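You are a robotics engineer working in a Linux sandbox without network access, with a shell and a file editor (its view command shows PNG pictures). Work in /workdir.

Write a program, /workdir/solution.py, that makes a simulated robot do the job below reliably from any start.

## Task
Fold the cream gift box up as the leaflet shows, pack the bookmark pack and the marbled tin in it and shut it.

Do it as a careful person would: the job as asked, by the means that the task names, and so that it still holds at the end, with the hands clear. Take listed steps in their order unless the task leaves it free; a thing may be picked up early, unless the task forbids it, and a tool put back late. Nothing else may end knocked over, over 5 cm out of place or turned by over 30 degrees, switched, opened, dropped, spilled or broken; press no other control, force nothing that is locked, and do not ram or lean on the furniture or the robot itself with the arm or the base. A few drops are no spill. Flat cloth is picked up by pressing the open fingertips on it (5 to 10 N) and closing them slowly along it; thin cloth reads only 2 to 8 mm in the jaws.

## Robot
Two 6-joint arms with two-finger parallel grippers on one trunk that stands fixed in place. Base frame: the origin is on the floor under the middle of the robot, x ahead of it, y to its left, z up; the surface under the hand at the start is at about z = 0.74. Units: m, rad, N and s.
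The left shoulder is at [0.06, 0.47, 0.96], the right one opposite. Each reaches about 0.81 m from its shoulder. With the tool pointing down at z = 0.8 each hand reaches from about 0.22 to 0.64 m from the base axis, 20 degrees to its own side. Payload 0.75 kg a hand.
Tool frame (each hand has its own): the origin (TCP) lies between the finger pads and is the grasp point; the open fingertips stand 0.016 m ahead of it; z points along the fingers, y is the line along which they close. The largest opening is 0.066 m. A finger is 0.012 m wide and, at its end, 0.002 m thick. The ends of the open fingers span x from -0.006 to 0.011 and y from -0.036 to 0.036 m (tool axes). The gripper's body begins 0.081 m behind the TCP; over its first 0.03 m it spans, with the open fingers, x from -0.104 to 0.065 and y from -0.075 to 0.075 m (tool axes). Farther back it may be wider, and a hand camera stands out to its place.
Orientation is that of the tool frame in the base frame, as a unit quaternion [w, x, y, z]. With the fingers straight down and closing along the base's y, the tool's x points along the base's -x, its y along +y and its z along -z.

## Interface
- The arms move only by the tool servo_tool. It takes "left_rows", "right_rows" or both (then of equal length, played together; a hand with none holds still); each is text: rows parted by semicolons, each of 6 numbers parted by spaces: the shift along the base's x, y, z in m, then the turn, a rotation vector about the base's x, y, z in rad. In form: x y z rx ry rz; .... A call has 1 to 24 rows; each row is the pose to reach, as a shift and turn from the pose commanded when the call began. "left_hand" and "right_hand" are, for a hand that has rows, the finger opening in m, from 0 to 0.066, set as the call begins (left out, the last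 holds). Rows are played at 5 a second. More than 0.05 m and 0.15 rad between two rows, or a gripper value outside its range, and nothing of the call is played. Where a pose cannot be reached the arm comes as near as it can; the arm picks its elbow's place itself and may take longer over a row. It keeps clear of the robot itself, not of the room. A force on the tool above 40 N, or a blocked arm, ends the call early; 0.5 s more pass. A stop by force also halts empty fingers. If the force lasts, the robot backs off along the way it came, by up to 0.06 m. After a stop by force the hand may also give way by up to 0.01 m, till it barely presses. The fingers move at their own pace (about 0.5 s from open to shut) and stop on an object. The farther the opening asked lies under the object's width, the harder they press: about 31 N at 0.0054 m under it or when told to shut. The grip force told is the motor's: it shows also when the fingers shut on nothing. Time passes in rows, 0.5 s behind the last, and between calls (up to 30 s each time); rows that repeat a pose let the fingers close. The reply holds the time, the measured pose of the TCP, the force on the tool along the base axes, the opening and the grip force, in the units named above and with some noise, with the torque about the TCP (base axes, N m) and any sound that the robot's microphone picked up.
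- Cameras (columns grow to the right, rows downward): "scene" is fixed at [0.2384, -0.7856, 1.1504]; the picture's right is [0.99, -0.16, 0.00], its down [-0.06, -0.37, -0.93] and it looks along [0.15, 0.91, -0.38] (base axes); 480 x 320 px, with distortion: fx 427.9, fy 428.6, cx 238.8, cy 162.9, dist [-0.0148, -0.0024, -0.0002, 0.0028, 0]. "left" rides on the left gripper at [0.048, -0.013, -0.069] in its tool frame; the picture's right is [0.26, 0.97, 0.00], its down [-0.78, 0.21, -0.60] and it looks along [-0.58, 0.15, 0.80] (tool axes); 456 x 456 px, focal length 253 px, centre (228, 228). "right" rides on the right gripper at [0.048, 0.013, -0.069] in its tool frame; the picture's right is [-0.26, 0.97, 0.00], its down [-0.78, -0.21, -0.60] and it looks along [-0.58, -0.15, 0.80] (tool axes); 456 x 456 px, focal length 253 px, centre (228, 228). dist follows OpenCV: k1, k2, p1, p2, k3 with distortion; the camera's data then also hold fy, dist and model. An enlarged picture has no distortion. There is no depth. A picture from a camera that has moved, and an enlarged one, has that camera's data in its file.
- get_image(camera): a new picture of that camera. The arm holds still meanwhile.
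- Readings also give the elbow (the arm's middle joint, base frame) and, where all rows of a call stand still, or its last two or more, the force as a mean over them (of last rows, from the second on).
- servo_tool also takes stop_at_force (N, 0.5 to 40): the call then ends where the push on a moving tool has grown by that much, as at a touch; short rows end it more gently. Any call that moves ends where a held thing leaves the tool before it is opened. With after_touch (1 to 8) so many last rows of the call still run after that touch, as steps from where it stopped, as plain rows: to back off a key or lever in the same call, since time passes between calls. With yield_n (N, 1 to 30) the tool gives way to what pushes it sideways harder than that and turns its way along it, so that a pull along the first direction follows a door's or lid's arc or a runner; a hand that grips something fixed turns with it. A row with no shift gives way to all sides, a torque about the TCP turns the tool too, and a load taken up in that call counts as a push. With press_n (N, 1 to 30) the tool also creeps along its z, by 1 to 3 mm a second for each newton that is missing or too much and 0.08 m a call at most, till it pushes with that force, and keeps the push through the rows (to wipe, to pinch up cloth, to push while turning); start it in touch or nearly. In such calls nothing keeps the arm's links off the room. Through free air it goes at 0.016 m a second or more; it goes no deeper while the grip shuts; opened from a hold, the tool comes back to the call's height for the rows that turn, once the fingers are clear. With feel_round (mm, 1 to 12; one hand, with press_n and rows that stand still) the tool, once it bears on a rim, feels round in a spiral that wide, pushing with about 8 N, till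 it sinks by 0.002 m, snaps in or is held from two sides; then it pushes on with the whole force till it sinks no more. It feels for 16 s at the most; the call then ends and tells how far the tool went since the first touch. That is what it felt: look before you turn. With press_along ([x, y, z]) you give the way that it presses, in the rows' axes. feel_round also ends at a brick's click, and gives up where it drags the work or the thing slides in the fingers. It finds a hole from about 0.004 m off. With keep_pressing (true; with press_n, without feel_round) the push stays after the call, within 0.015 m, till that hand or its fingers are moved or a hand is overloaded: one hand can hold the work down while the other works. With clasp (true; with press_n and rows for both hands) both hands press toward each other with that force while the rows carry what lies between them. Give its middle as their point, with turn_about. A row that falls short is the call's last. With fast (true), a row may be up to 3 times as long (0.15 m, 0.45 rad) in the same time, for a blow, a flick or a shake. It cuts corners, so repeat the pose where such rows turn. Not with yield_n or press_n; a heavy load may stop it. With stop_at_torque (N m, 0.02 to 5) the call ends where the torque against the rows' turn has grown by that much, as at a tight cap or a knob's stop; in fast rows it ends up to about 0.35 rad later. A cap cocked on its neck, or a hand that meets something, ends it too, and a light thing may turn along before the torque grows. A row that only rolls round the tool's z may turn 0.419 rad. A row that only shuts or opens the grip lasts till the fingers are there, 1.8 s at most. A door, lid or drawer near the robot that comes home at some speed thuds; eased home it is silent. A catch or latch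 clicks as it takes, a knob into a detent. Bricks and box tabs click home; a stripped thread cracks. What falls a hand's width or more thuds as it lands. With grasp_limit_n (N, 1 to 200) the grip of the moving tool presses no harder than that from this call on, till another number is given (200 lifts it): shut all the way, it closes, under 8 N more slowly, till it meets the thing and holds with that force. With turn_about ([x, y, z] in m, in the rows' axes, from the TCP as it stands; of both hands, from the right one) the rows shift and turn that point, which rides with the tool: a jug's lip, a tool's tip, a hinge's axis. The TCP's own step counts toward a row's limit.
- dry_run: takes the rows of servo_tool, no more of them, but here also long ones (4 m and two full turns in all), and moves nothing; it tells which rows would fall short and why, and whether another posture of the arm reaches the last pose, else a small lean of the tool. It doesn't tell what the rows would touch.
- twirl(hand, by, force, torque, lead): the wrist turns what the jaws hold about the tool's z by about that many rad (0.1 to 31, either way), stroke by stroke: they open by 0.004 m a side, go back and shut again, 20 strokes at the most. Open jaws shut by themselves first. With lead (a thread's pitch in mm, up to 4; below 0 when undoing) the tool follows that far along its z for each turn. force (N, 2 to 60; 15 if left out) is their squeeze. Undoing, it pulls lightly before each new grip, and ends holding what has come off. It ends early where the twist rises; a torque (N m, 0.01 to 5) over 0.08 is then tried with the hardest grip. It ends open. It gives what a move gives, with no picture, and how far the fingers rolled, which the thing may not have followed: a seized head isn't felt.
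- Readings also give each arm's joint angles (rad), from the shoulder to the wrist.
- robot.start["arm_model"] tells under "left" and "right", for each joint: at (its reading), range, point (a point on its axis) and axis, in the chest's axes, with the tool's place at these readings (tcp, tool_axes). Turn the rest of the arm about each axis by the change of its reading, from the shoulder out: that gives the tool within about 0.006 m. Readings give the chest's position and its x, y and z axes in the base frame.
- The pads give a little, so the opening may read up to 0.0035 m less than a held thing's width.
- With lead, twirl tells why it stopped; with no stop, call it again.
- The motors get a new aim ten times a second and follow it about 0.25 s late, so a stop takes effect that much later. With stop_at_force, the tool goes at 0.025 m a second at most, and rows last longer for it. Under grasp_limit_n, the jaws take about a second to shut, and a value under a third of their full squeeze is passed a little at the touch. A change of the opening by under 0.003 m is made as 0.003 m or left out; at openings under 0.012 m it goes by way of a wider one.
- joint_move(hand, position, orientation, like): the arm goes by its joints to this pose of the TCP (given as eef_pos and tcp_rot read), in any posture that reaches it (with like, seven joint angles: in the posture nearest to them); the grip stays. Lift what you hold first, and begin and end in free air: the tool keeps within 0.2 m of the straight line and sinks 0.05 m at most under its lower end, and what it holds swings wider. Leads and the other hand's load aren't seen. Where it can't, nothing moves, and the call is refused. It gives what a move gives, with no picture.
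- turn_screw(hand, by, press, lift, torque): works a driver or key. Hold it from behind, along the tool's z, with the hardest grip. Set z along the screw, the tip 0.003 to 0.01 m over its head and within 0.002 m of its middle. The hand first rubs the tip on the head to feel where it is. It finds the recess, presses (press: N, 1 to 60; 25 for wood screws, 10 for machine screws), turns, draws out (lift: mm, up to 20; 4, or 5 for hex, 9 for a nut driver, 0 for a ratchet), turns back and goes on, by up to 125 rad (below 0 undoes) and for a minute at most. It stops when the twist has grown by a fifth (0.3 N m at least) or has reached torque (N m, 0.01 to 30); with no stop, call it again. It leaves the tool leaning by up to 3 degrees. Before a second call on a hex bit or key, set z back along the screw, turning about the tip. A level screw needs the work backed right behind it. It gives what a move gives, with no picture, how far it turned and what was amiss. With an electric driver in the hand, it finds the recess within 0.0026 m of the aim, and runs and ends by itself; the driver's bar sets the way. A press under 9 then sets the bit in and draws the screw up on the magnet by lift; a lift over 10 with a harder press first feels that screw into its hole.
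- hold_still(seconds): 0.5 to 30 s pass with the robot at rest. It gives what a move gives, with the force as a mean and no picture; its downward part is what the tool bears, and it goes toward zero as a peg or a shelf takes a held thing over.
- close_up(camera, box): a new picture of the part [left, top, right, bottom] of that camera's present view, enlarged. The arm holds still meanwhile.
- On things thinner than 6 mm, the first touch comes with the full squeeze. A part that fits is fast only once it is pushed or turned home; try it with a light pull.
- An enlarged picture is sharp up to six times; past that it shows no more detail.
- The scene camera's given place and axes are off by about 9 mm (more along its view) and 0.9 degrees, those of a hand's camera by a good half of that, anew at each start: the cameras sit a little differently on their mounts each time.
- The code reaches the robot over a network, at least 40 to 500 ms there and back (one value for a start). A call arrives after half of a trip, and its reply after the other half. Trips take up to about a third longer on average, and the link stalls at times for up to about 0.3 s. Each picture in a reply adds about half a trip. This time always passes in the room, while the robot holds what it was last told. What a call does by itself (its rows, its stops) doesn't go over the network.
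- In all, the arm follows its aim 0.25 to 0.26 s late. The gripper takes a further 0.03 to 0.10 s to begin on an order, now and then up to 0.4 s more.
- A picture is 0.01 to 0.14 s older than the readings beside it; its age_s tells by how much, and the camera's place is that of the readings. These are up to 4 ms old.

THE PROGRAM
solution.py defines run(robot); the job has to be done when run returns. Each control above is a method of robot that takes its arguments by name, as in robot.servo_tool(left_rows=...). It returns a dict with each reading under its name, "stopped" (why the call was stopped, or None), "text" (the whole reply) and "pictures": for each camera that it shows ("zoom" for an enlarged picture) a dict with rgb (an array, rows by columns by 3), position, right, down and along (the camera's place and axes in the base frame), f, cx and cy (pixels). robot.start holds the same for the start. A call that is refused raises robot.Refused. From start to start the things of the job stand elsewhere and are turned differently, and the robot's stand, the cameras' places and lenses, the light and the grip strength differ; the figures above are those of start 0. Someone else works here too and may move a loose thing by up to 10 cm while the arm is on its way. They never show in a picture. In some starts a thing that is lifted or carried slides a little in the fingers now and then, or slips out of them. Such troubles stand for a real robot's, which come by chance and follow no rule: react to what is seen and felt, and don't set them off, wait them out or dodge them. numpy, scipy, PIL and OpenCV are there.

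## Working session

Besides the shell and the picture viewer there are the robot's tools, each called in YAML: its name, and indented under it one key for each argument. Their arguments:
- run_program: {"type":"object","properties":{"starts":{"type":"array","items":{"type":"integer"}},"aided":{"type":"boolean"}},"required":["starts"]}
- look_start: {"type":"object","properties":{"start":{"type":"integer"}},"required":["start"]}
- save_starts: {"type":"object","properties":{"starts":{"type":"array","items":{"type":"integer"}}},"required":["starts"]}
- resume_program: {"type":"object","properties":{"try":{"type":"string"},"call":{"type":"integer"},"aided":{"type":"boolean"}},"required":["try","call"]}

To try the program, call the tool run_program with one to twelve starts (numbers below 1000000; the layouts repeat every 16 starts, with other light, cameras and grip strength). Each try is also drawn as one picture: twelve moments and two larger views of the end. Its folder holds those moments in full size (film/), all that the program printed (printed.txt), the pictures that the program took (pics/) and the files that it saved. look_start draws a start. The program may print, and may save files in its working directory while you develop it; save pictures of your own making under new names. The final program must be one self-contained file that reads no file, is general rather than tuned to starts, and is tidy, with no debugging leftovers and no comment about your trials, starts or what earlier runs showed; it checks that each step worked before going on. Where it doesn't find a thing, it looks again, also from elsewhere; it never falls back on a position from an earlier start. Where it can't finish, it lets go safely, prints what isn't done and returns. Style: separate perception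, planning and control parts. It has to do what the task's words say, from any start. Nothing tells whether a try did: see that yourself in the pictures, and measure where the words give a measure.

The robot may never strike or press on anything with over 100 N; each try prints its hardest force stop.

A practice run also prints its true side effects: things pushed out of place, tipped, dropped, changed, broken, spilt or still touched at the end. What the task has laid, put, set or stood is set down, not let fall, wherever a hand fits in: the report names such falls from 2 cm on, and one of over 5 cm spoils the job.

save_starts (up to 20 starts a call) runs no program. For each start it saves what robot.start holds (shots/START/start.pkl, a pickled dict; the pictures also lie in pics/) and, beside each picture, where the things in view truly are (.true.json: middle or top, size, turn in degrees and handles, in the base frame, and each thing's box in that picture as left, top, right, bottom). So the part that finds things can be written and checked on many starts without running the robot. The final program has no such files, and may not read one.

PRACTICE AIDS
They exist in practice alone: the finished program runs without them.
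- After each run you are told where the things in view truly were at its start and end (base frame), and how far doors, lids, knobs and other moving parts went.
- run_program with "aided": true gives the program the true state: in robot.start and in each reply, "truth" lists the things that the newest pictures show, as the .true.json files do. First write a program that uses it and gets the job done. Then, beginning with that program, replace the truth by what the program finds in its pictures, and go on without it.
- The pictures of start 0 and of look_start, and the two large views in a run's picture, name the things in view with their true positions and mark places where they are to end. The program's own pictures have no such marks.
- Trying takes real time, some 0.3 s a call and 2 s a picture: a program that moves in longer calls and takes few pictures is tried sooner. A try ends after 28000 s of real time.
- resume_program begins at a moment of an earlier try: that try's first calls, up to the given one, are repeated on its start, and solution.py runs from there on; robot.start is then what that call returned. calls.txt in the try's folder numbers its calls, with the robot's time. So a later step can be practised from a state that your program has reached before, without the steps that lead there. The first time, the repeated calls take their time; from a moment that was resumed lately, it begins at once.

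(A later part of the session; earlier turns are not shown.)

```bash
cd /workdir && cat src/d_planning.py
```

```text
# ======================================================================================
# Planning: the hands' gestures, in the box's frame
# ======================================================================================

Site = namedtuple('Site', 'creases point outward length')
CLAW_SITES = {'far side': Site(('far side',), (HALF_WIDTH, 15), (1, 0), 47.2),
              'near side': Site(('near side',), (-HALF_WIDTH, 0), (-1, 0), 47.2),
              'strip': Site(('rim', 'inner'), (0, -117), (0, -1), 47.3),
              'near wing': Site(('near wing',), (-WING_CREASE, 185), (-1, 0), 39),
              'far wing': Site(('far wing',), (WING_CREASE, 185), (1, 0), 39),
              'flap': Site(('flap',), (0, 236.5), (0, 1), FLAP)}

Ear = namedtuple('Ear', 'hand x y closing lean')
EARS = {'near back ear': Ear('left', -1, 1, -1, (0, 0)), 'far back ear': Ear('left', 1, 1, -1, (0, 15)),
        'near front ear': Ear('right', -1, -1, 1, (0, 0)), 'far front ear': Ear('right', 1, -1, 1, (-8, -20))}

# Where and how one hand holds the box down while the other works.
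Hold = namedtuple('Hold', 'hand point turn opening')
HOLD_FRONT_WALL = Hold('right', (0, -90, 5), hand_turn((-1, 0), (0, -35)), 60)
HOLD_BACK_WALL = Hold('left', (0, 100, 5), hand_turn((1, 0), (0, 35)), 60)
HOLD_BASE_FROM_BEHIND = Hold('left', (0, 5, 5), hand_turn((1, 0), (0, 38)), 60)
HOLD_BASE_FROM_FRONT = Hold('right', (0, 4, 5), hand_turn((1, 0), (0, -30)), 60)
HOLD_RIM = Hold('right', (0, -58, 52), hand_turn((-1, 0), (0, -35)), 60)
HOLD_RIM_LOW = Hold('right', (0, -56, 49), hand_turn((0, 1), (0, -50)), 0)
PRESS_RIM = Hold('right', (0, -62, 51), hand_turn((-1, 0), (0, -10)), 60)
PRESS_LID = Hold('left', (0, -25, 51), hand_turn((1, 0), (0, 20)), 60)


def pressing(hold, force=0.):
    return aim(hold.point, hold.turn, push=-force * UP)


def springback(peak):
    """The angle at which a crease comes to rest after it was folded to `peak`."""
    return max(0., .56 * (peak - 12))


def claw_aim(site, inset, roll, opening, height=0., press=0.):
    """One finger stands on the card, `inset` from the crease. The other lies beyond the free
    edge, and lifts it as the hand rolls."""
    outward = np.array(site.outward)
    point = [*(site.point - inset * outward), height + 2.5 + 2 * sind(max(roll, 0))]
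    return aim(point, hand_turn(abs(outward), -roll * outward), -outward.sum() * opening / 2, -press * UP)


def ear_aim(ear, angle, height=30., outward=0., force=0.):
    """The fingers stand astride an ear that is turned in by `angle`."""
    along = np.array([-ear.x * sind(angle), ear.y * cosd(angle)])
    ahead = np.array([-ear.x * cosd(angle), -ear.y * sind(angle)])
    point = np.array([ear.x * (HALF_WIDTH + outward), ear.y * EAR_CREASE]) + 42 * along
    return aim([*point, height], hand_turn(ear.closing * ahead, along * (along @ ear.lean)),
               push=[*(force * ahead), 0])


def strip_point(front, rim, inner, along, off=CARD / 2):
    """(y, z) of a point of the inner wall, `along` from its crease and `off` toward its outside."""
    total = front + rim + inner
    return np.array([-HALF_DEPTH, CARD / 2]) + (WALL * heading(180 - front) + RIM * heading(180 - front - rim)
                                                + along * heading(180 - total) + off * heading(270 - total))


def lid_point(back, lid, along, off=0.):
    """(y, z) of a point of the lid, `along` from its crease and `off` toward its inside."""
    return (np.array([HALF_DEPTH, CARD / 2]) + WALL * heading(back) + along * heading(back + lid)
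            + off * heading(back + lid + 90))


def midline_aim(point, lean, finger=0., push=(0, 0)):
    """An aim on the box's midline, given as (y, z), with the fingers closing along y."""
    return aim([0, *point], hand_turn((0, 1), (0, lean)), finger, [0, *push])


def wing_aim(back, lid, force=0.):
    """The fingers pinch the near wing, to lift the lid and the back wall by it."""
    turn = hand_turn((1, 0), (0, .6 * min(0, 62 - back - lid)))
    return aim([-WING_CREASE, *lid_point(back, lid, 92, 22)], turn, push=[0, *(force * heading(back + lid + 100))])


def lid_aim(back, lid, along, lean, force=0., gap=0.):
    """The leading finger pushes the lid from behind: at first with its flank on the lid's far
    edge, later with its tip. The other finger trails, to back up the back wall."""
    slope = max(back + lid, 110 - lean)
    point = (lid_point(back, lid, LID + CARD / 2, -CARD / 2) - (LID + CARD / 2 - along) * heading(slope)
             + 2 * heading(slope - 90) + [gap, 0])
    return midline_aim(point, lean, -32, force * heading(back + lid + 90))


def flap_aim(back, lid, flap, off=3.4, force=0.):
    """The shut fingertips push the flap toward the box."""
    slope = back + lid + flap
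    point = lid_point(back, lid, LID) + 27 * heading(slope) + off * heading(slope - 90)
    return midline_aim(point, -40, push=force * heading(slope + 90))


# ======================================================================================
# Planning: where the box has to lie, and how things get there
# ======================================================================================

LOWEST_JOINTS = np.array([-2.5, -1.5, .35, -2.85, .2, -2.9])
HIGHEST_JOINTS = np.array([2.5, 1.15, 2.9, 2.85, 2.1, 2.9])
BODY_FRONT, BODY_TOP = 168., 875.
REACH_OF_STANDING = TABLE + 300


def excess(amount):
    return np.maximum(amount, 0)


def strain(hand, aims, spots, ground=None, margin=0.):
    """By about how many mm the aims, given in the frame of each spot, are out of reach or
    too near the robot's body or anything that stands."""
    axes, origin = frame_of(np.atleast_2d(spots))
    total = np.zeros(len(origin))
    for goal in aims:
        tcp, turn = axes @ goal.tcp + origin, axes @ goal.turn
        joints = joints_for(hand, tcp, turn)
        beyond = np.maximum(joints - HIGHEST_JOINTS, LOWEST_JOINTS - joints)
        balls, radii = tcp[:, None] + HAND_BALLS[:, :3] @ np.swapaxes(turn, 1, 2), HAND_BALLS[:, 3]
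        inside = np.minimum(BODY_FRONT - balls[..., 0], BODY_TOP - balls[..., 2]) + radii
        if ground:
            low = balls[..., 2] < REACH_OF_STANDING
            inside = np.maximum(inside, np.where(low, radii - ground.clearance(balls), -99))
        total += excess(200 * beyond.max(1) + margin) + excess(inside.max(1) + margin)
    return total


class Station:
    """What a piece of work asks of the box's spot: reach for the hands, and table under them."""

    SPOTS = grid(range(340, 521, 10), range(-80, 241, 10), range(-20, 21, 5))

    def __init__(self, usual, aims, presses):
        self.usual, self.aims, self.presses = np.array(usual), aims, np.array(presses, float)

    def strain(self, spots, box, ground, margin=0.):
        spots = np.atleast_2d(spots)
        total = sum(strain(hand, [goal for name, goal in self.aims if name == hand], spots, ground, margin)
                    for hand in HANDS)
        total += excess(margin + 8 - ground.support(to_world(spots, self.presses))).max(1)
        return total + excess(margin + 5 - ground.clearance(to_world(spots, box.corners()))).max(1)

    def suits(self, box, ground):
        near = abs(wrapped(box.spot[2])) < 25 and np.linalg.norm(box.spot[:2] - self.usual) < 150
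        return near and self.strain(box.spot, box, ground)[0] < 1

    def best_spot(self, box, ground):
        cost = 5 * self.strain(self.SPOTS, box, ground, 10) + 20 * self.strain(self.SPOTS, box, ground)
        cost += np.linalg.norm(self.SPOTS[:, :2] - self.usual, axis=1) + 3 * abs(self.SPOTS[:, 2])
        return self.SPOTS[cost.argmin()]


def claw_station(usual, *names):
    sites = [CLAW_SITES[name] for name in names]
    aims = [('left', claw_aim(site, *stance)) for site in sites
            for stance in ((14, -2.5, WIDE), (24, 25, 50), (30, 46, 10))]
    return Station(usual, aims, [claw_aim(site, 14, 0, 0).tip for site in sites])


def held_station(usual, hold, hand, aims):
    return Station(usual, [(hold.hand, pressing(hold))] + [(hand, goal) for goal in aims],
                   [np.add(hold.point, [side, 0, 0]) for side in (-30, 30)])


def ear_station(hold, names):
    aims = [ear_aim(EARS[name], angle) for name in names for angle in range(0, 161, 40)]
    return held_station((390, 10), hold, EARS[names[0]].hand, aims)


def joint_station(*stations):
    return Station(np.mean([station.usual for station in stations], 0),
                   [pair for station in stations for pair in station.aims],
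                   np.vstack([station.presses for station in stations]))


BACK_EARS, FRONT_EARS = ('near back ear', 'far back ear'), ('near front ear', 'far front ear')
STATIONS = {
    'sides': claw_station((390, 120), 'far side', 'near side'),
    'strip': claw_station((390, 120), 'strip'),
    'back ears': ear_station(HOLD_FRONT_WALL, BACK_EARS),
    'front ears': ear_station(HOLD_BACK_WALL, FRONT_EARS),
    'front': held_station((390, 40), HOLD_BASE_FROM_BEHIND, 'right',
                          [midline_aim((-175, 5), -40), midline_aim((-63, 17), 5), pressing(PRESS_RIM)]),
    'wings': claw_station((400, 20), 'near wing', 'far wing', 'flap'),
    'back': held_station((400, 20), HOLD_BASE_FROM_FRONT, 'left', [wing_aim(0, 0), wing_aim(80, 8)]),
    'pack': Station((390, 0), [('right', aim((x, 0, 8), hand_turn((0, 1), (-lean, 0))))
                               for x, lean in ((-28, 0), (54, 20))], [(-50, 0, 0), (50, 0, 0)]),
    'shut': held_station((400, 20), HOLD_RIM_LOW, 'left', [lid_aim(34, 0, 85, 42, gap=25), lid_aim(90, 90, 55, 35)])}


def route(thing, goal, pivot, ground, others=()):
    """Spots along which a thing slides to `goal`, turning about its point `pivot` on the
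    way at wherever there is most room."""
    start, corners = thing.spot, thing.corners()
    ends = [to_world(spot, pivot)[0, :2] for spot in (start, goal)]
    turn = wrapped(goal[2] - start[2])
    parts = np.linspace(0, 1, 31)
    options = [(np.linspace(*ends, len(parts)), turn * parts)]
    if abs(turn) > 60 and thing.creases:
        for via, way in itertools.product(grid(range(380, 521, 20), range(0, 221, 20)), (turn, turn - 360 * np.sign(turn))):
            path = [np.interp(parts, (0, .15, .85, 1), (a, b, b, c)) for a, b, c in zip(ends[0], via, ends[1])]
            options.append((np.transpose(path), way * np.interp(parts, (.15, .85), (0, 1))))

    def spots_of(path, turned):
        yaws = start[2] + turned
        return np.c_[path - (about(2, yaws * DEG) @ pivot)[:, :2], yaws]

    def cost(spots):
        points = to_world(spots, corners)
        room = np.minimum(ground.clearance(points), points[..., 0] - BODY_FRONT)
        for other in others:
            room = np.minimum(room, np.linalg.norm(points[..., :2] - other.spot[:2], axis=2) - other.length / 2)
        room = np.minimum(room.min(1), ground.support(to_world(spots, pivot))[:, 0] - 60)
        return excess(20 - room).sum() + .02 * np.linalg.norm(np.diff(spots, axis=0), axis=1).sum()

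    return min((spots_of(*option) for option in options), key=cost)


def drag_stroke(holds, spots, ground):
    """Of the ways to press on a thing, the one that takes it farthest along the spots, and how far."""
    def worth(hold):
        strains = strain(hold.hand, [pressing(hold)], spots, ground)
        tips = np.add(hold.point, np.outer([-.5, .5], hold.opening * hold.turn[:, 1]))
        strains += excess(5 - ground.support(to_world(spots, tips)).min(1))
        axes, origin = frame_of(spots)
        joints = joints_for(hold.hand, axes @ pressing(hold).tcp + origin, axes @ hold.turn)
        strains[1:] += abs(np.diff(joints, axis=0)).max(1) > 1
        count = np.argmax(np.r_[strains, 1] > 0)
        return count, -(joints[:max(count, 1), 1].max() + .1 * abs(joints[0, 5]) - .5 * hold.turn[2, 2] - .5)

    best = max(holds, key=worth)
    return best, worth(best)[0]


def drag_holds(hand, points, opening, leans):
    return [Hold(hand, np.add(point, 3 * sind(lean) * UP), hand_turn(heading(way), lean * heading(way + side)), opening)
            for point, way, lean, side in itertools.product(points, range(0, 360, 30), leans, (-90, 90))]


def box_holds(box):
    """The ways to press on the box, as far as it is folded, in order to slide it."""
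    if box['back'] > 5:
        return [HOLD_BASE_FROM_FRONT._replace(turn=hand_turn((1, 0), (0, -lean))) for lean in (30, 15)] + [HOLD_RIM]
    if box['far side'] > 5 or box['near side'] > 5:
        return [Hold('left', (0, y, 3.5), hand_turn((1, 0), (0, lean)), WIDE) for y in (150, 180) for lean in (0, 15)]
    return drag_holds('left', [(0, 55, 3), (0, 140, 3), (0, -30, 3)], WIDE, (0, 20))


def is_in_the_way(item):
    """Whether an item lies where the blank or the hands need the room."""
    x, y, _ = to_world(item.spot, item.corners()).T
    return np.any((y > -188) & (y < 420) & (x < 600))


def parking_spot(item, ground, things):
    """A free spot for an item, to the right of the work and within easy reach."""
    spots = grid(range(300, 521, 15), range(-380, -244, 15), [0.])
    spots[:, 2] = item.spot[2] if item.is_round else min((-90, 90, -270, 270), key=lambda yaw: abs(yaw - item.spot[2]))
    paths = np.linspace(item.spot, spots, 12)
    room = np.minimum(ground.support(spots) - item.length / 2 - 10, ground.clearance(spots) - 100)
    for other in things:
        outline = to_world(other.spot, other.corners())[:, :2]
        gaps = np.linalg.norm(paths[..., None, :2] - outline, axis=3).min(2) - item.length / 2
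        room = np.minimum(room, np.minimum(gaps[-1] - 45, gaps[3:].min(0)))
    return spots[np.argmin(10 * excess(-room) + np.linalg.norm(spots[:, :2] - [400, -290], axis=1))]


def packing_moves(item, box, place, ground, things):
    """The aims at which the right hand takes an item and sets it down at `place` in the box,
    and the item's yaw there; None if it cannot be taken where it lies."""
    outlines = np.vstack([to_world(thing.spot, np.vstack([slab.points @ axes.T + origin - TABLE * UP for slab, (axes, origin)
                                                         in zip(thing.slabs, thing.frames(np.r_[0, 0, 0, thing.values[3:]]))]))
                          for thing in things])
    options = []
    for way, closing, lean in itertools.product(range(0, 360, 20 if item.is_round else 180), (90, 270), range(-25, 26, 5)):
        grip = lambda point, angle: aim(point, hand_turn(heading(angle), lean * heading(angle + 90)))
        height = 4 + 5 * abs(sind(lean))
        take, put = grip((0, 0, height), way), grip((*place, height + CARD), closing)
        fingers = to_world(item.spot, np.outer([-38, 38], [*heading(way), 0]))
        crowding = excess(12 - np.linalg.norm(outlines[:, None, :2] - fingers[:, :2], axis=2).min())
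        cost = crowding + strain('right', [take], item.spot, ground, 4)[0] + strain('right', [put], box.spot, ground, 4)[0]
        take = take.at(item.spot)
        rolls = [joints_for('right', goal.tcp, goal.turn)[5] for goal in (take, put.at(box.spot))]
        options.append((cost + .05 * abs(lean) + .3 * abs(rolls[0] - rolls[1]), cost, take, put, closing - way))
    _, cost, take, put, yaw = min(options, key=lambda option: option[0])
    return (take, put, yaw) if cost < 6 else None


SLANTS = np.array([row for row in grid(range(0, 61, 12), range(0, 360, 30), range(0, 360, 30)) if row[0] or not row[1]])
SIGHTS = np.array([hand_turn(heading(roll), slant * heading(way)) for slant, way, roll in SLANTS])
CAMERA_PLACE = np.array([48., 0., -69.])  # in the tool frame


def viewpoints(hand, target, distances, count, floor, ground, other_arm, near=None):
    """Aims from which a hand's camera sees `target`, above its fingers in the picture: first a
    steep one close to the aim `near`, then ones that differ most."""
    sights, slants = np.tile(SIGHTS, (len(distances), 1, 1)), np.tile(SLANTS[:, 0], len(distances))
    ranges = np.repeat(distances, len(SIGHTS))
    eyes, turns = target - ranges[:, None] * sights[..., 2], sights @ about(1, 20 * DEG)
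    tcps = eyes - turns @ CAMERA_PLACE
    joints = joints_for(hand, tcps, turns)
    balls, radii = tcps[:, None] + HAND_BALLS[:, :3] @ np.swapaxes(turns, 1, 2), HAND_BALLS[:, 3]
    x, y, z = np.moveaxis(balls, -1, 0)
    side = np.sign(SHOULDER[hand][1])
    aside = ground.clearance(balls) - 15 if ground else np.minimum(600 - x, max(330, side * target[1] + 120) - side * y)
    centres, sizes = other_arm
    apart = np.min(np.linalg.norm(balls[:, :, None] - centres, axis=3) - sizes, 2)
    room = np.min([z - floor, np.maximum(x - BODY_FRONT, z - BODY_TOP) - 20, aside, apart - 45, side * y + 190], 0) - radii
    usable = (room.min(1) > 0) & np.all((joints > LOWEST_JOINTS + [0, 0, 0, .9, .25, .3])
                                        & (joints < HIGHEST_JOINTS - [0, .05, 0, .9, .05, .3]), 1)
    if not usable.any():
        raise Trouble('the %s hand has no view of the work' % hand)
    along = np.clip(np.einsum('nkd,nd->nk', centres - eyes[:, None], sights[..., 2]), 0, ranges[:, None])
    beside = np.linalg.norm(eyes[:, None] + along[..., None] * sights[:, None, :, 2] - centres, axis=2) - sizes
    costs = slants + .1 * abs(ranges - distances[0]) + excess(50 - beside.min(1)) + 1e6 * ~usable
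    weights = [3, 2, 2, 1.2, 1.5, .6]
    usual = joints * [1, 1, 1, 1, 1, 0] if near is None else joints_for(hand, near.tcp, near.turn)
    chosen = [np.argmin(costs + 15 * np.linalg.norm((joints - usual) * weights, axis=1))]
    gaps = np.where(costs < costs.min() + 45, np.inf, -1)
    while len(chosen) < count:
        gaps = np.minimum(gaps, np.linalg.norm((joints - joints[chosen[-1]]) * weights, axis=1))
        chosen.append(gaps.argmax())
    return [aim_of_tool(tcps[k], turns[k]) for k in chosen[:1] + sorted(chosen[1:], key=lambda k: joints[k, 5])]


def parked(hand):
    return aim((330, 270 * np.sign(SHOULDER[hand][1]), TABLE + 200), hand_turn((0, 1)))
```

```bash
cd /workdir && cat src/e_control.py src/f_watch.py src/g_skills.py dev/h0.py
```

```text
# ======================================================================================
# Control
# ======================================================================================

STIFFNESS = np.array([70., 290., 250., 35., 130., 8.])  # of the joints, in N m / rad
ROWS_PER_CALL = 24
FULL_SQUEEZE = 200


def jacobian(hand, joints):
    """How the TCP shifts (in m) and turns with each joint."""
    tcp, _, axes, pivots = arm_frames(hand, joints)
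    return np.vstack([np.cross(axes, tcp - pivots).T / 1000, axes.T])


def gravity_torques(hand, joints):
    tcp, turn, axes, pivots = arm_frames(hand, joints)
    centres = np.array([pivots[1:3].mean(0), pivots[2:4].mean(0), tcp - turn @ [10, 0, 115]])
    weights = np.array([7.8, 6.9, 7.4]) * (np.arange(6)[:, None] <= [1, 2, 5])
    return np.einsum('jk,jkn,jn->j', weights, np.cross(centres - pivots[:, None], -UP) / 1000, axes)


def steps_between(first, second, step, turn_step):
    turn = np.linalg.norm(rotvec(second.turn @ first.turn.T)) / DEG
    return int(np.ceil(max(np.linalg.norm(second.tcp - first.tcp) / step, turn / turn_step, 1)))


def subdivided(starts, ends, step, turn_step):
    """Equally many aims for each hand, from after its start up to its end."""
    count = max(steps_between(starts[hand], ends[hand], step, turn_step) for hand in ends)
    return [{hand: starts[hand].toward(ends[hand], k / count) for hand in ends} for k in range(1, count + 1)]


def swing(hand, start, end, count):
    """Aims on a straight line, along which the roll joint turns evenly and so stays in its range."""
    roll = lambda goal: joints_for(hand, goal.tcp, goal.turn)[5]
    first, last = start.turn[:, 2], end.turn[:, 2]
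    tilt = unit(np.cross(first, last)) * np.arccos(np.clip(first @ last, -1, 1))
    aims = []
    for part in np.arange(1, count + 1) / count:
        goal = aim(start.tip + (end.tip - start.tip) * part, rotation(tilt * part) @ start.turn)
        missing = roll(start) + (roll(end) - roll(start)) * part - roll(goal)
        aims.append(aim(goal.tip, goal.turn @ about(2, missing)))
    return aims[:-1] + [end]


class Arm:
    """An arm with soft joints. They stay behind their command by an offset, by sag, by friction
    and by the load; the arm learns the first three as it moves, and commands that much ahead."""

    def __init__(self, hand, start):
        self.hand = hand
        self.read(start)
        self.eye = HandEye(hand, *tool_pose(hand, self.joints), stated_camera(start['pictures'][hand]))
        self.lag = np.r_[np.zeros(6), 0, -1.5, -3, -10, -20, -2, 2.5, 16, 8, 6, 6, 4] / 1000
        self.covariance = np.diag(np.r_[np.zeros(6), .01, 1.5, 3, 10, 15, 3, 1, 4, 3, 3, 3, 3] / 1000) ** 2
        self.signs, self.trim = np.zeros(6), np.zeros(3)
        self.anchor()

    def read(self, reply):
        turn = Rotation.from_quat(np.roll(reply[self.hand + '_tcp_rot'], -1)).as_matrix()
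        self.joints = joints_for(self.hand, 1000 * np.array(reply[self.hand + '_eef_pos']), turn)
        self.opening = 1000 * reply[self.hand + '_width']

    @property
    def pose(self):
        return aim_of_tool(*self.eye.tool(self.joints))

    def balls(self):
        """Centres and radii of balls that fill the hand and the arm."""
        tcp, turn, _, pivots = arm_frames(self.hand, self.joints + self.eye.offsets[:6])
        links = np.vstack([np.linspace(pivots[3], pivots[2], 8), np.linspace(pivots[2], pivots[1], 8)])
        return np.vstack([HAND_BALLS[:, :3] @ turn.T + tcp, links]), np.r_[HAND_BALLS[:, 3], np.full(16, 40)]

    def anchor(self):
        """Follows the robot where it drops its command for the measured pose."""
        self.due, self.run, self.goal = self.joints, np.zeros(6), self.pose
        self.command = self._command(self.joints, np.zeros(6), 0)
        self.covariance[:6, :6] += np.diag([.003] * 3 + [.006] * 3) ** 2

    def command_for(self, goal):
        due = joints_for(self.hand, goal.tcp + self.trim, goal.turn) - self.eye.offsets[:6]
        change, self.due = due - self.due, due
        self.run = np.where(change * self.run >= 0, self.run + change, change)
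        turned = abs(self.run) > .0015
        turned[1:3] &= goal.force[2] > -3
        self.signs = np.where(turned, np.sign(self.run), self.signs)
        load = jacobian(self.hand, due).T @ np.r_[goal.force, goal.torque] / STIFFNESS
        return self._command(due, self.signs, load)

    def learn(self, before):
        """Learns from the joints that came, slowly and freely, from `before` to where they are."""
        behind = joints_for(self.hand, self.command.tcp, self.command.turn) - self.joints
        moved = (abs(self.run) > .012) & ((self.joints - before) * self.signs > .008)
        noises = np.array([1.5, 2, 3, 4, 4, 4]) / 1000
        for terms, lag, noise in zip(self._lag_terms(self.joints, self.signs)[moved], behind[moved], noises[moved]):
            gain = self.covariance @ terms / (terms @ self.covariance @ terms + noise ** 2)
            self.lag += gain * (lag - terms @ self.lag)
            self.covariance -= np.outer(gain, terms @ self.covariance)

    def _command(self, joints, signs, load):
        return aim_of_tool(*tool_pose(self.hand, joints + self._lag_terms(joints, signs) @ self.lag + load))

    def _lag_terms(self, joints, signs):
        forward = jacobian(self.hand, joints)
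        inverse = forward.T @ np.linalg.inv(forward @ forward.T + 1e-6 * np.eye(6))
        return np.c_[inverse[:, :3], inverse[:, 3:] @ tool_pose(self.hand, joints)[1],
                     np.diag(gravity_torques(self.hand, joints)), np.diag(signs)]


class Motion:
    """Moves the two arms."""

    def __init__(self, robot):
        self.robot = robot
        self.arms = {hand: Arm(hand, robot.start) for hand in HANDS}

    def call(self, control, **arguments):
        try:
            reply = getattr(self.robot, control)(**arguments)
        except self.robot.Refused as refusal:
            raise Trouble('the robot refused: %s' % refusal)
        if 'left_eef_pos' in reply:
            for arm in self.arms.values():
                arm.read(reply)
        return reply

    def move(self, paths, openings=None, step=35., turn_step=8.4, hold=0, squeeze=None, lead=None,
             fast=False, carrying=False):
        """Takes hands through their lists of aims, and stays at the last for `hold` rows.
        With `lead`, that part of what a fingertip then misses is added to its next aims."""
        steps, last = [], {hand: self.arms[hand].goal for hand in paths}
        for k in range(max(map(len, paths.values()))):
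            following = {hand: path[min(k, len(path) - 1)] for hand, path in paths.items()}
            steps += subdivided(last, following, step, turn_step)
            last = following
        settings = {hand + '_hand': float(np.clip(opening, 0, WIDE)) / 1000
                    for hand, opening in (openings or {}).items() if opening is not None}
        settings.update({'grasp_limit_n': squeeze} if squeeze else {}, **{'fast': True} if fast else {})
        for hand in paths:
            self.arms[hand].trim *= lead is not None
        steps += [last] * hold
        while steps:
            steps = self._play(steps, settings, carrying)
        for hand in paths:
            arm = self.arms[hand]
            arm.trim = np.clip(arm.trim + (lead or 0) * (last[hand].tip - arm.pose.tip), -12, 12)

    def _play(self, steps, settings, carrying):
        """Plays steps till they end or the robot drops its command, and returns those left over."""
        arms = [self.arms[hand] for hand in steps[0]]
        limits = (148, 25.2) if settings.get('fast') else (49, 8.5)
        rows, owners, last = [], [], {arm.hand: arm.command for arm in arms}
        for k, goals in enumerate(steps):
            commands = {arm.hand: arm.command_for(goals[arm.hand]) for arm in arms}
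            rows += subdivided(last, commands, *limits)
            owners += [k] * (len(rows) - len(owners))
            last = commands
        for arm in arms:
            arm.goal = steps[-1][arm.hand]
        for first in range(0, len(rows), ROWS_PER_CALL):
            chunk = rows[first:first + ROWS_PER_CALL]
            texts = {arm.hand + '_rows': ';'.join(self._row(arm.command, row[arm.hand]) for row in chunk) for arm in arms}
            reply = self.call('servo_tool', **texts, **settings)
            for arm in arms:
                arm.command = chunk[-1][arm.hand]
            if reply['stopped']:
                pressing_hands = {hand: arm.goal for hand, arm in self.arms.items() if arm.goal.force.any()}
                for arm in self.arms.values():
                    arm.anchor()
                if carrying or 'left the tool' not in reply['stopped']:
                    raise Trouble(reply['stopped'])
                row = first + int(re.search(r'row (\d+)|$', reply['stopped']).group(1) or len(chunk)) - 1
                return [{**pressing_hands, **goals} for goals in steps[owners[min(row, len(rows) - 1)]:]]
            short = [arm for arm in arms if arm.hand + ' hand out of reach' in reply['text']]
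            for arm in short:
                arm.anchor()
            if short:
                return steps[owners[first + len(chunk) - 1] + 1:]
        return []

    @staticmethod
    def _row(origin, command):
        numbers = np.r_[(command.tcp - origin.tcp) / 1000, rotvec(command.turn @ origin.turn.T)]
        return ' '.join('%.5f' % number for number in numbers)

    def travel(self, goals, floor, openings=None, signs=None):
        """Brings free hands to their aims, keeping above `floor` on the way. They arrive slowly:
        from above, or with the joints turning as `signs` says."""
        ends = {}
        for hand, goal in goals.items():
            ends[hand] = goal.raised(22)
            if signs is not None:
                ends[hand] = aim_of_tool(*tool_pose(hand, joints_for(hand, goal.tcp, goal.turn) - .035 * signs))
        above = lambda goal: goal.raised(max(0, floor - goal.tip[2]))
        starts = {hand: above(self.arms[hand].goal) for hand in goals}
        count = max(self._swing_rows(hand, starts[hand], above(ends[hand])) for hand in goals)
        paths = {hand: [starts[hand]] + swing(hand, starts[hand], above(ends[hand]), count) for hand in goals}
        if any(end.tip[2] < floor for end in ends.values()):
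            paths = {hand: path + [path[-1], ends[hand]] for hand, path in paths.items()}
        self.move(paths, openings, step=75, turn_step=25, squeeze=FULL_SQUEEZE, fast=True)
        before = {hand: self.arms[hand].joints for hand in goals}
        self.move({hand: [goal] for hand, goal in goals.items()}, step=8, turn_step=1.5)
        for hand, goal in goals.items():
            if np.allclose(self.arms[hand].goal.tip, goal.tip):
                self.arms[hand].learn(before[hand])

    @staticmethod
    def _swing_rows(hand, start, end):
        joints = [joints_for(hand, goal.tcp, goal.turn) for goal in (start, end)]
        return 1 + int(max(np.linalg.norm(end.tip - start.tip) / 60, abs(joints[1] - joints[0]).max() / .3,
                           np.linalg.norm(end.turn[:, 2] - start.turn[:, 2]) / .2))

    def rise(self, hand, height, opening=None):
        """Takes the load off a hand and lifts it straight up, to `height` above the table."""
        goal = self.arms[hand].goal
        self.move({hand: [goal.raised(6), goal.raised(max(12, TABLE + height - goal.tip[2]))]}, {hand: opening})


# ======================================================================================
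# Keeping track of the things
# ======================================================================================

Shot = namedtuple('Shot', 'hand picture joints opening other_arm')
OTHER_HAND = {'left': 'right', 'right': 'left'}
WORK_MIDDLE = np.array([440., 100., 0.])
MOVED = 130.  # how far off a thing is searched for that is not where it was


class Watch:
    """Takes pictures, and keeps track of where the things are and how far the box is folded."""

    def __init__(self, motion):
        self.motion, self.arms = motion, motion.arms
        self.box, self.items = make_box(), [make_pack(), make_tin()]
        self.known, self.ground = [self.box], None
        self.calibration = Calibration({hand: arm.eye for hand, arm in self.arms.items()})
        pictures = motion.robot.start['pictures']
        self.survey = [self._shot(hand, pictures[hand]) for hand in HANDS]
        self.scene = self._scene_view(pictures['scene'])

    def _shot(self, hand, picture):
        arm = self.arms[hand]
        return Shot(hand, picture, arm.eye.joints_of(stated_camera(picture)), arm.opening,
                    self.arms[OTHER_HAND[hand]].balls())

    def _scene_view(self, picture):
        view = View(picture, stated_camera(picture))
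        for arm in self.arms.values():
            view.hide_balls(*arm.balls())
        return view

    def shoot(self, hand):
        return self._shot(hand, self.motion.call('get_image', camera=hand)['pictures'][hand])

    def view(self, shot):
        eye, stated = self.arms[shot.hand].eye, stated_camera(shot.picture)
        view = View(shot.picture, Camera(*eye.camera(shot.joints), stated.focal, stated.centre))
        view.hide_fingers(*eye.tool(shot.joints), shot.opening)
        view.hide_balls(*shot.other_arm)
        return view

    def search_blank(self):
        """Finds the blank roughly, anywhere in the latest pictures of the survey."""
        views = [self.scene] + [self.view(shot) for shot in self.survey[-4:]]
        self.box.values[:3] = search_spot(self.box, np.r_[WORK_MIDDLE, self.box.values[3:]], views, 270, 180, 18)
        self.calibration.spots.append(self.box.spot)

    def sight_blank(self, shot):
        """Learns from a picture of the flat blank where the hand truly is. Tells whether it showed."""
        view = self.view(shot)
        view.camera = search_camera(self.box, view, 12 if self.calibration.count(shot.hand) < 2 else 6)
        self.box.doubts[:3] = .01
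        fit = refine(self.box, self.box.values, view, UNCALIBRATED, (12, 8, 6, 4, 3, 2, 2))
        if quality(fit) < .6:
            return False
        self.calibration.add(shot.hand, shot.joints, fit)
        self.box.values[:3] = self.calibration.spots[-1]
        return True


# ======================================================================================
# Skills
# ======================================================================================

# Which way each joint turns as a hand arrives at its viewpoints, so that its friction shows.
ARRIVALS = np.array([(1, 1, 1, 1, 1, 1), (-1, -1, -1, -1, -1, -1), (1, -1, 1, -1, 1, -1), (-1, 1, -1, 1, -1, 1)])


class Worker:
    """Gets the hands about, looks at things, and slides them over the table."""

    def __init__(self, robot):
        self.motion = Motion(robot)
        self.watch = Watch(self.motion)
        self.arms, self.box = self.motion.arms, self.watch.box

    @property
    def floor(self):
        """The height above which a hand is clear of all the things."""
        return TABLE + max(self.box.corners()[:, 2].max() + 30, 70)

    def park(self, hand):
        if np.linalg.norm(self.arms[hand].goal.tip - parked(hand).tip) > 5:
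            self.motion.travel({hand: parked(hand)}, self.floor, {hand: WIDE})

    def viewpoints(self, hand, target, distances, count, near=None):
        return viewpoints(hand, target, distances, count, self.floor, self.watch.ground,
                          self.arms[OTHER_HAND[hand]].balls(), near)

    def calibrate(self, hand, count):
        """Looks at the flat blank from several sides. Returns the pictures, and how many showed it."""
        self.park(OTHER_HAND[hand])
        shots, sightings = [], 0
        goals = self.viewpoints(hand, to_world(self.box.spot, BLANK_MIDDLE)[0], (340, 260, 480), count)
        for goal, signs in zip(goals, itertools.cycle(ARRIVALS)):
            self.motion.travel({hand: goal}, self.floor + 40, {hand: WIDE}, signs)
            shots.append(self.watch.shoot(hand))
            sightings += self.watch.sight_blank(shots[-1])
        return shots, sightings

    def scan(self, hand):
        """Pictures of the table on a hand's own side."""
        side, shots = np.sign(SHOULDER[hand][1]), []
        for x, y in ((300, 220), (520, 220)):
            goal, = self.viewpoints(hand, np.array([x, side * y, TABLE]), (380, 450), 1)
            self.motion.travel({hand: goal}, self.floor + 40, {hand: WIDE})
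            shots.append(self.watch.shoot(hand))
        return shots

    def survey(self):
        watch = self.watch
        watch.search_blank()
        for hand in HANDS:
            shots, sightings = self.calibrate(hand, 5)
            watch.survey += shots + self.scan(hand)




import pickle
def run(robot):
    np.set_printoptions(precision=1,suppress=True,linewidth=200)
    w=Worker(robot); truth={}
    def note(r):
        for t in r.get('truth',[]): truth[t['name']]=t
    note(robot.start); call=w.motion.call
    def logged(c,**k):
        r=call(c,**k); note(r)
        if r.get('stopped') or 'out of reach' in r['text']: print('STOP',r['text'][:200])
        return r
    w.motion.call=logged
    sb=w.watch.sight_blank
    def sight(shot):
        ok=sb(shot); a=w.arms[shot.hand]
        print(shot.hand[0],ok,w.box.spot,'miss',a.pose.tip-a.goal.tip); return ok
    w.watch.sight_blank=sight
    try: w.survey()
    finally:
        pickle.dump(dict(start=dict(robot.start),shots=[tuple(s) for s in w.watch.survey],truth=truth,mounts={h:a.eye.mount for h,a in w.arms.items()}),open('survey.pkl','wb'))
        for h,a in w.arms.items(): print(h,a.eye.offsets[:6]/DEG,a.eye.offsets[6:9],a.eye.offsets[9:]/DEG,'lag',a.lag*1000)
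        print(truth['cream gift box']['centre'],truth['cream gift box']['yaw'])
```

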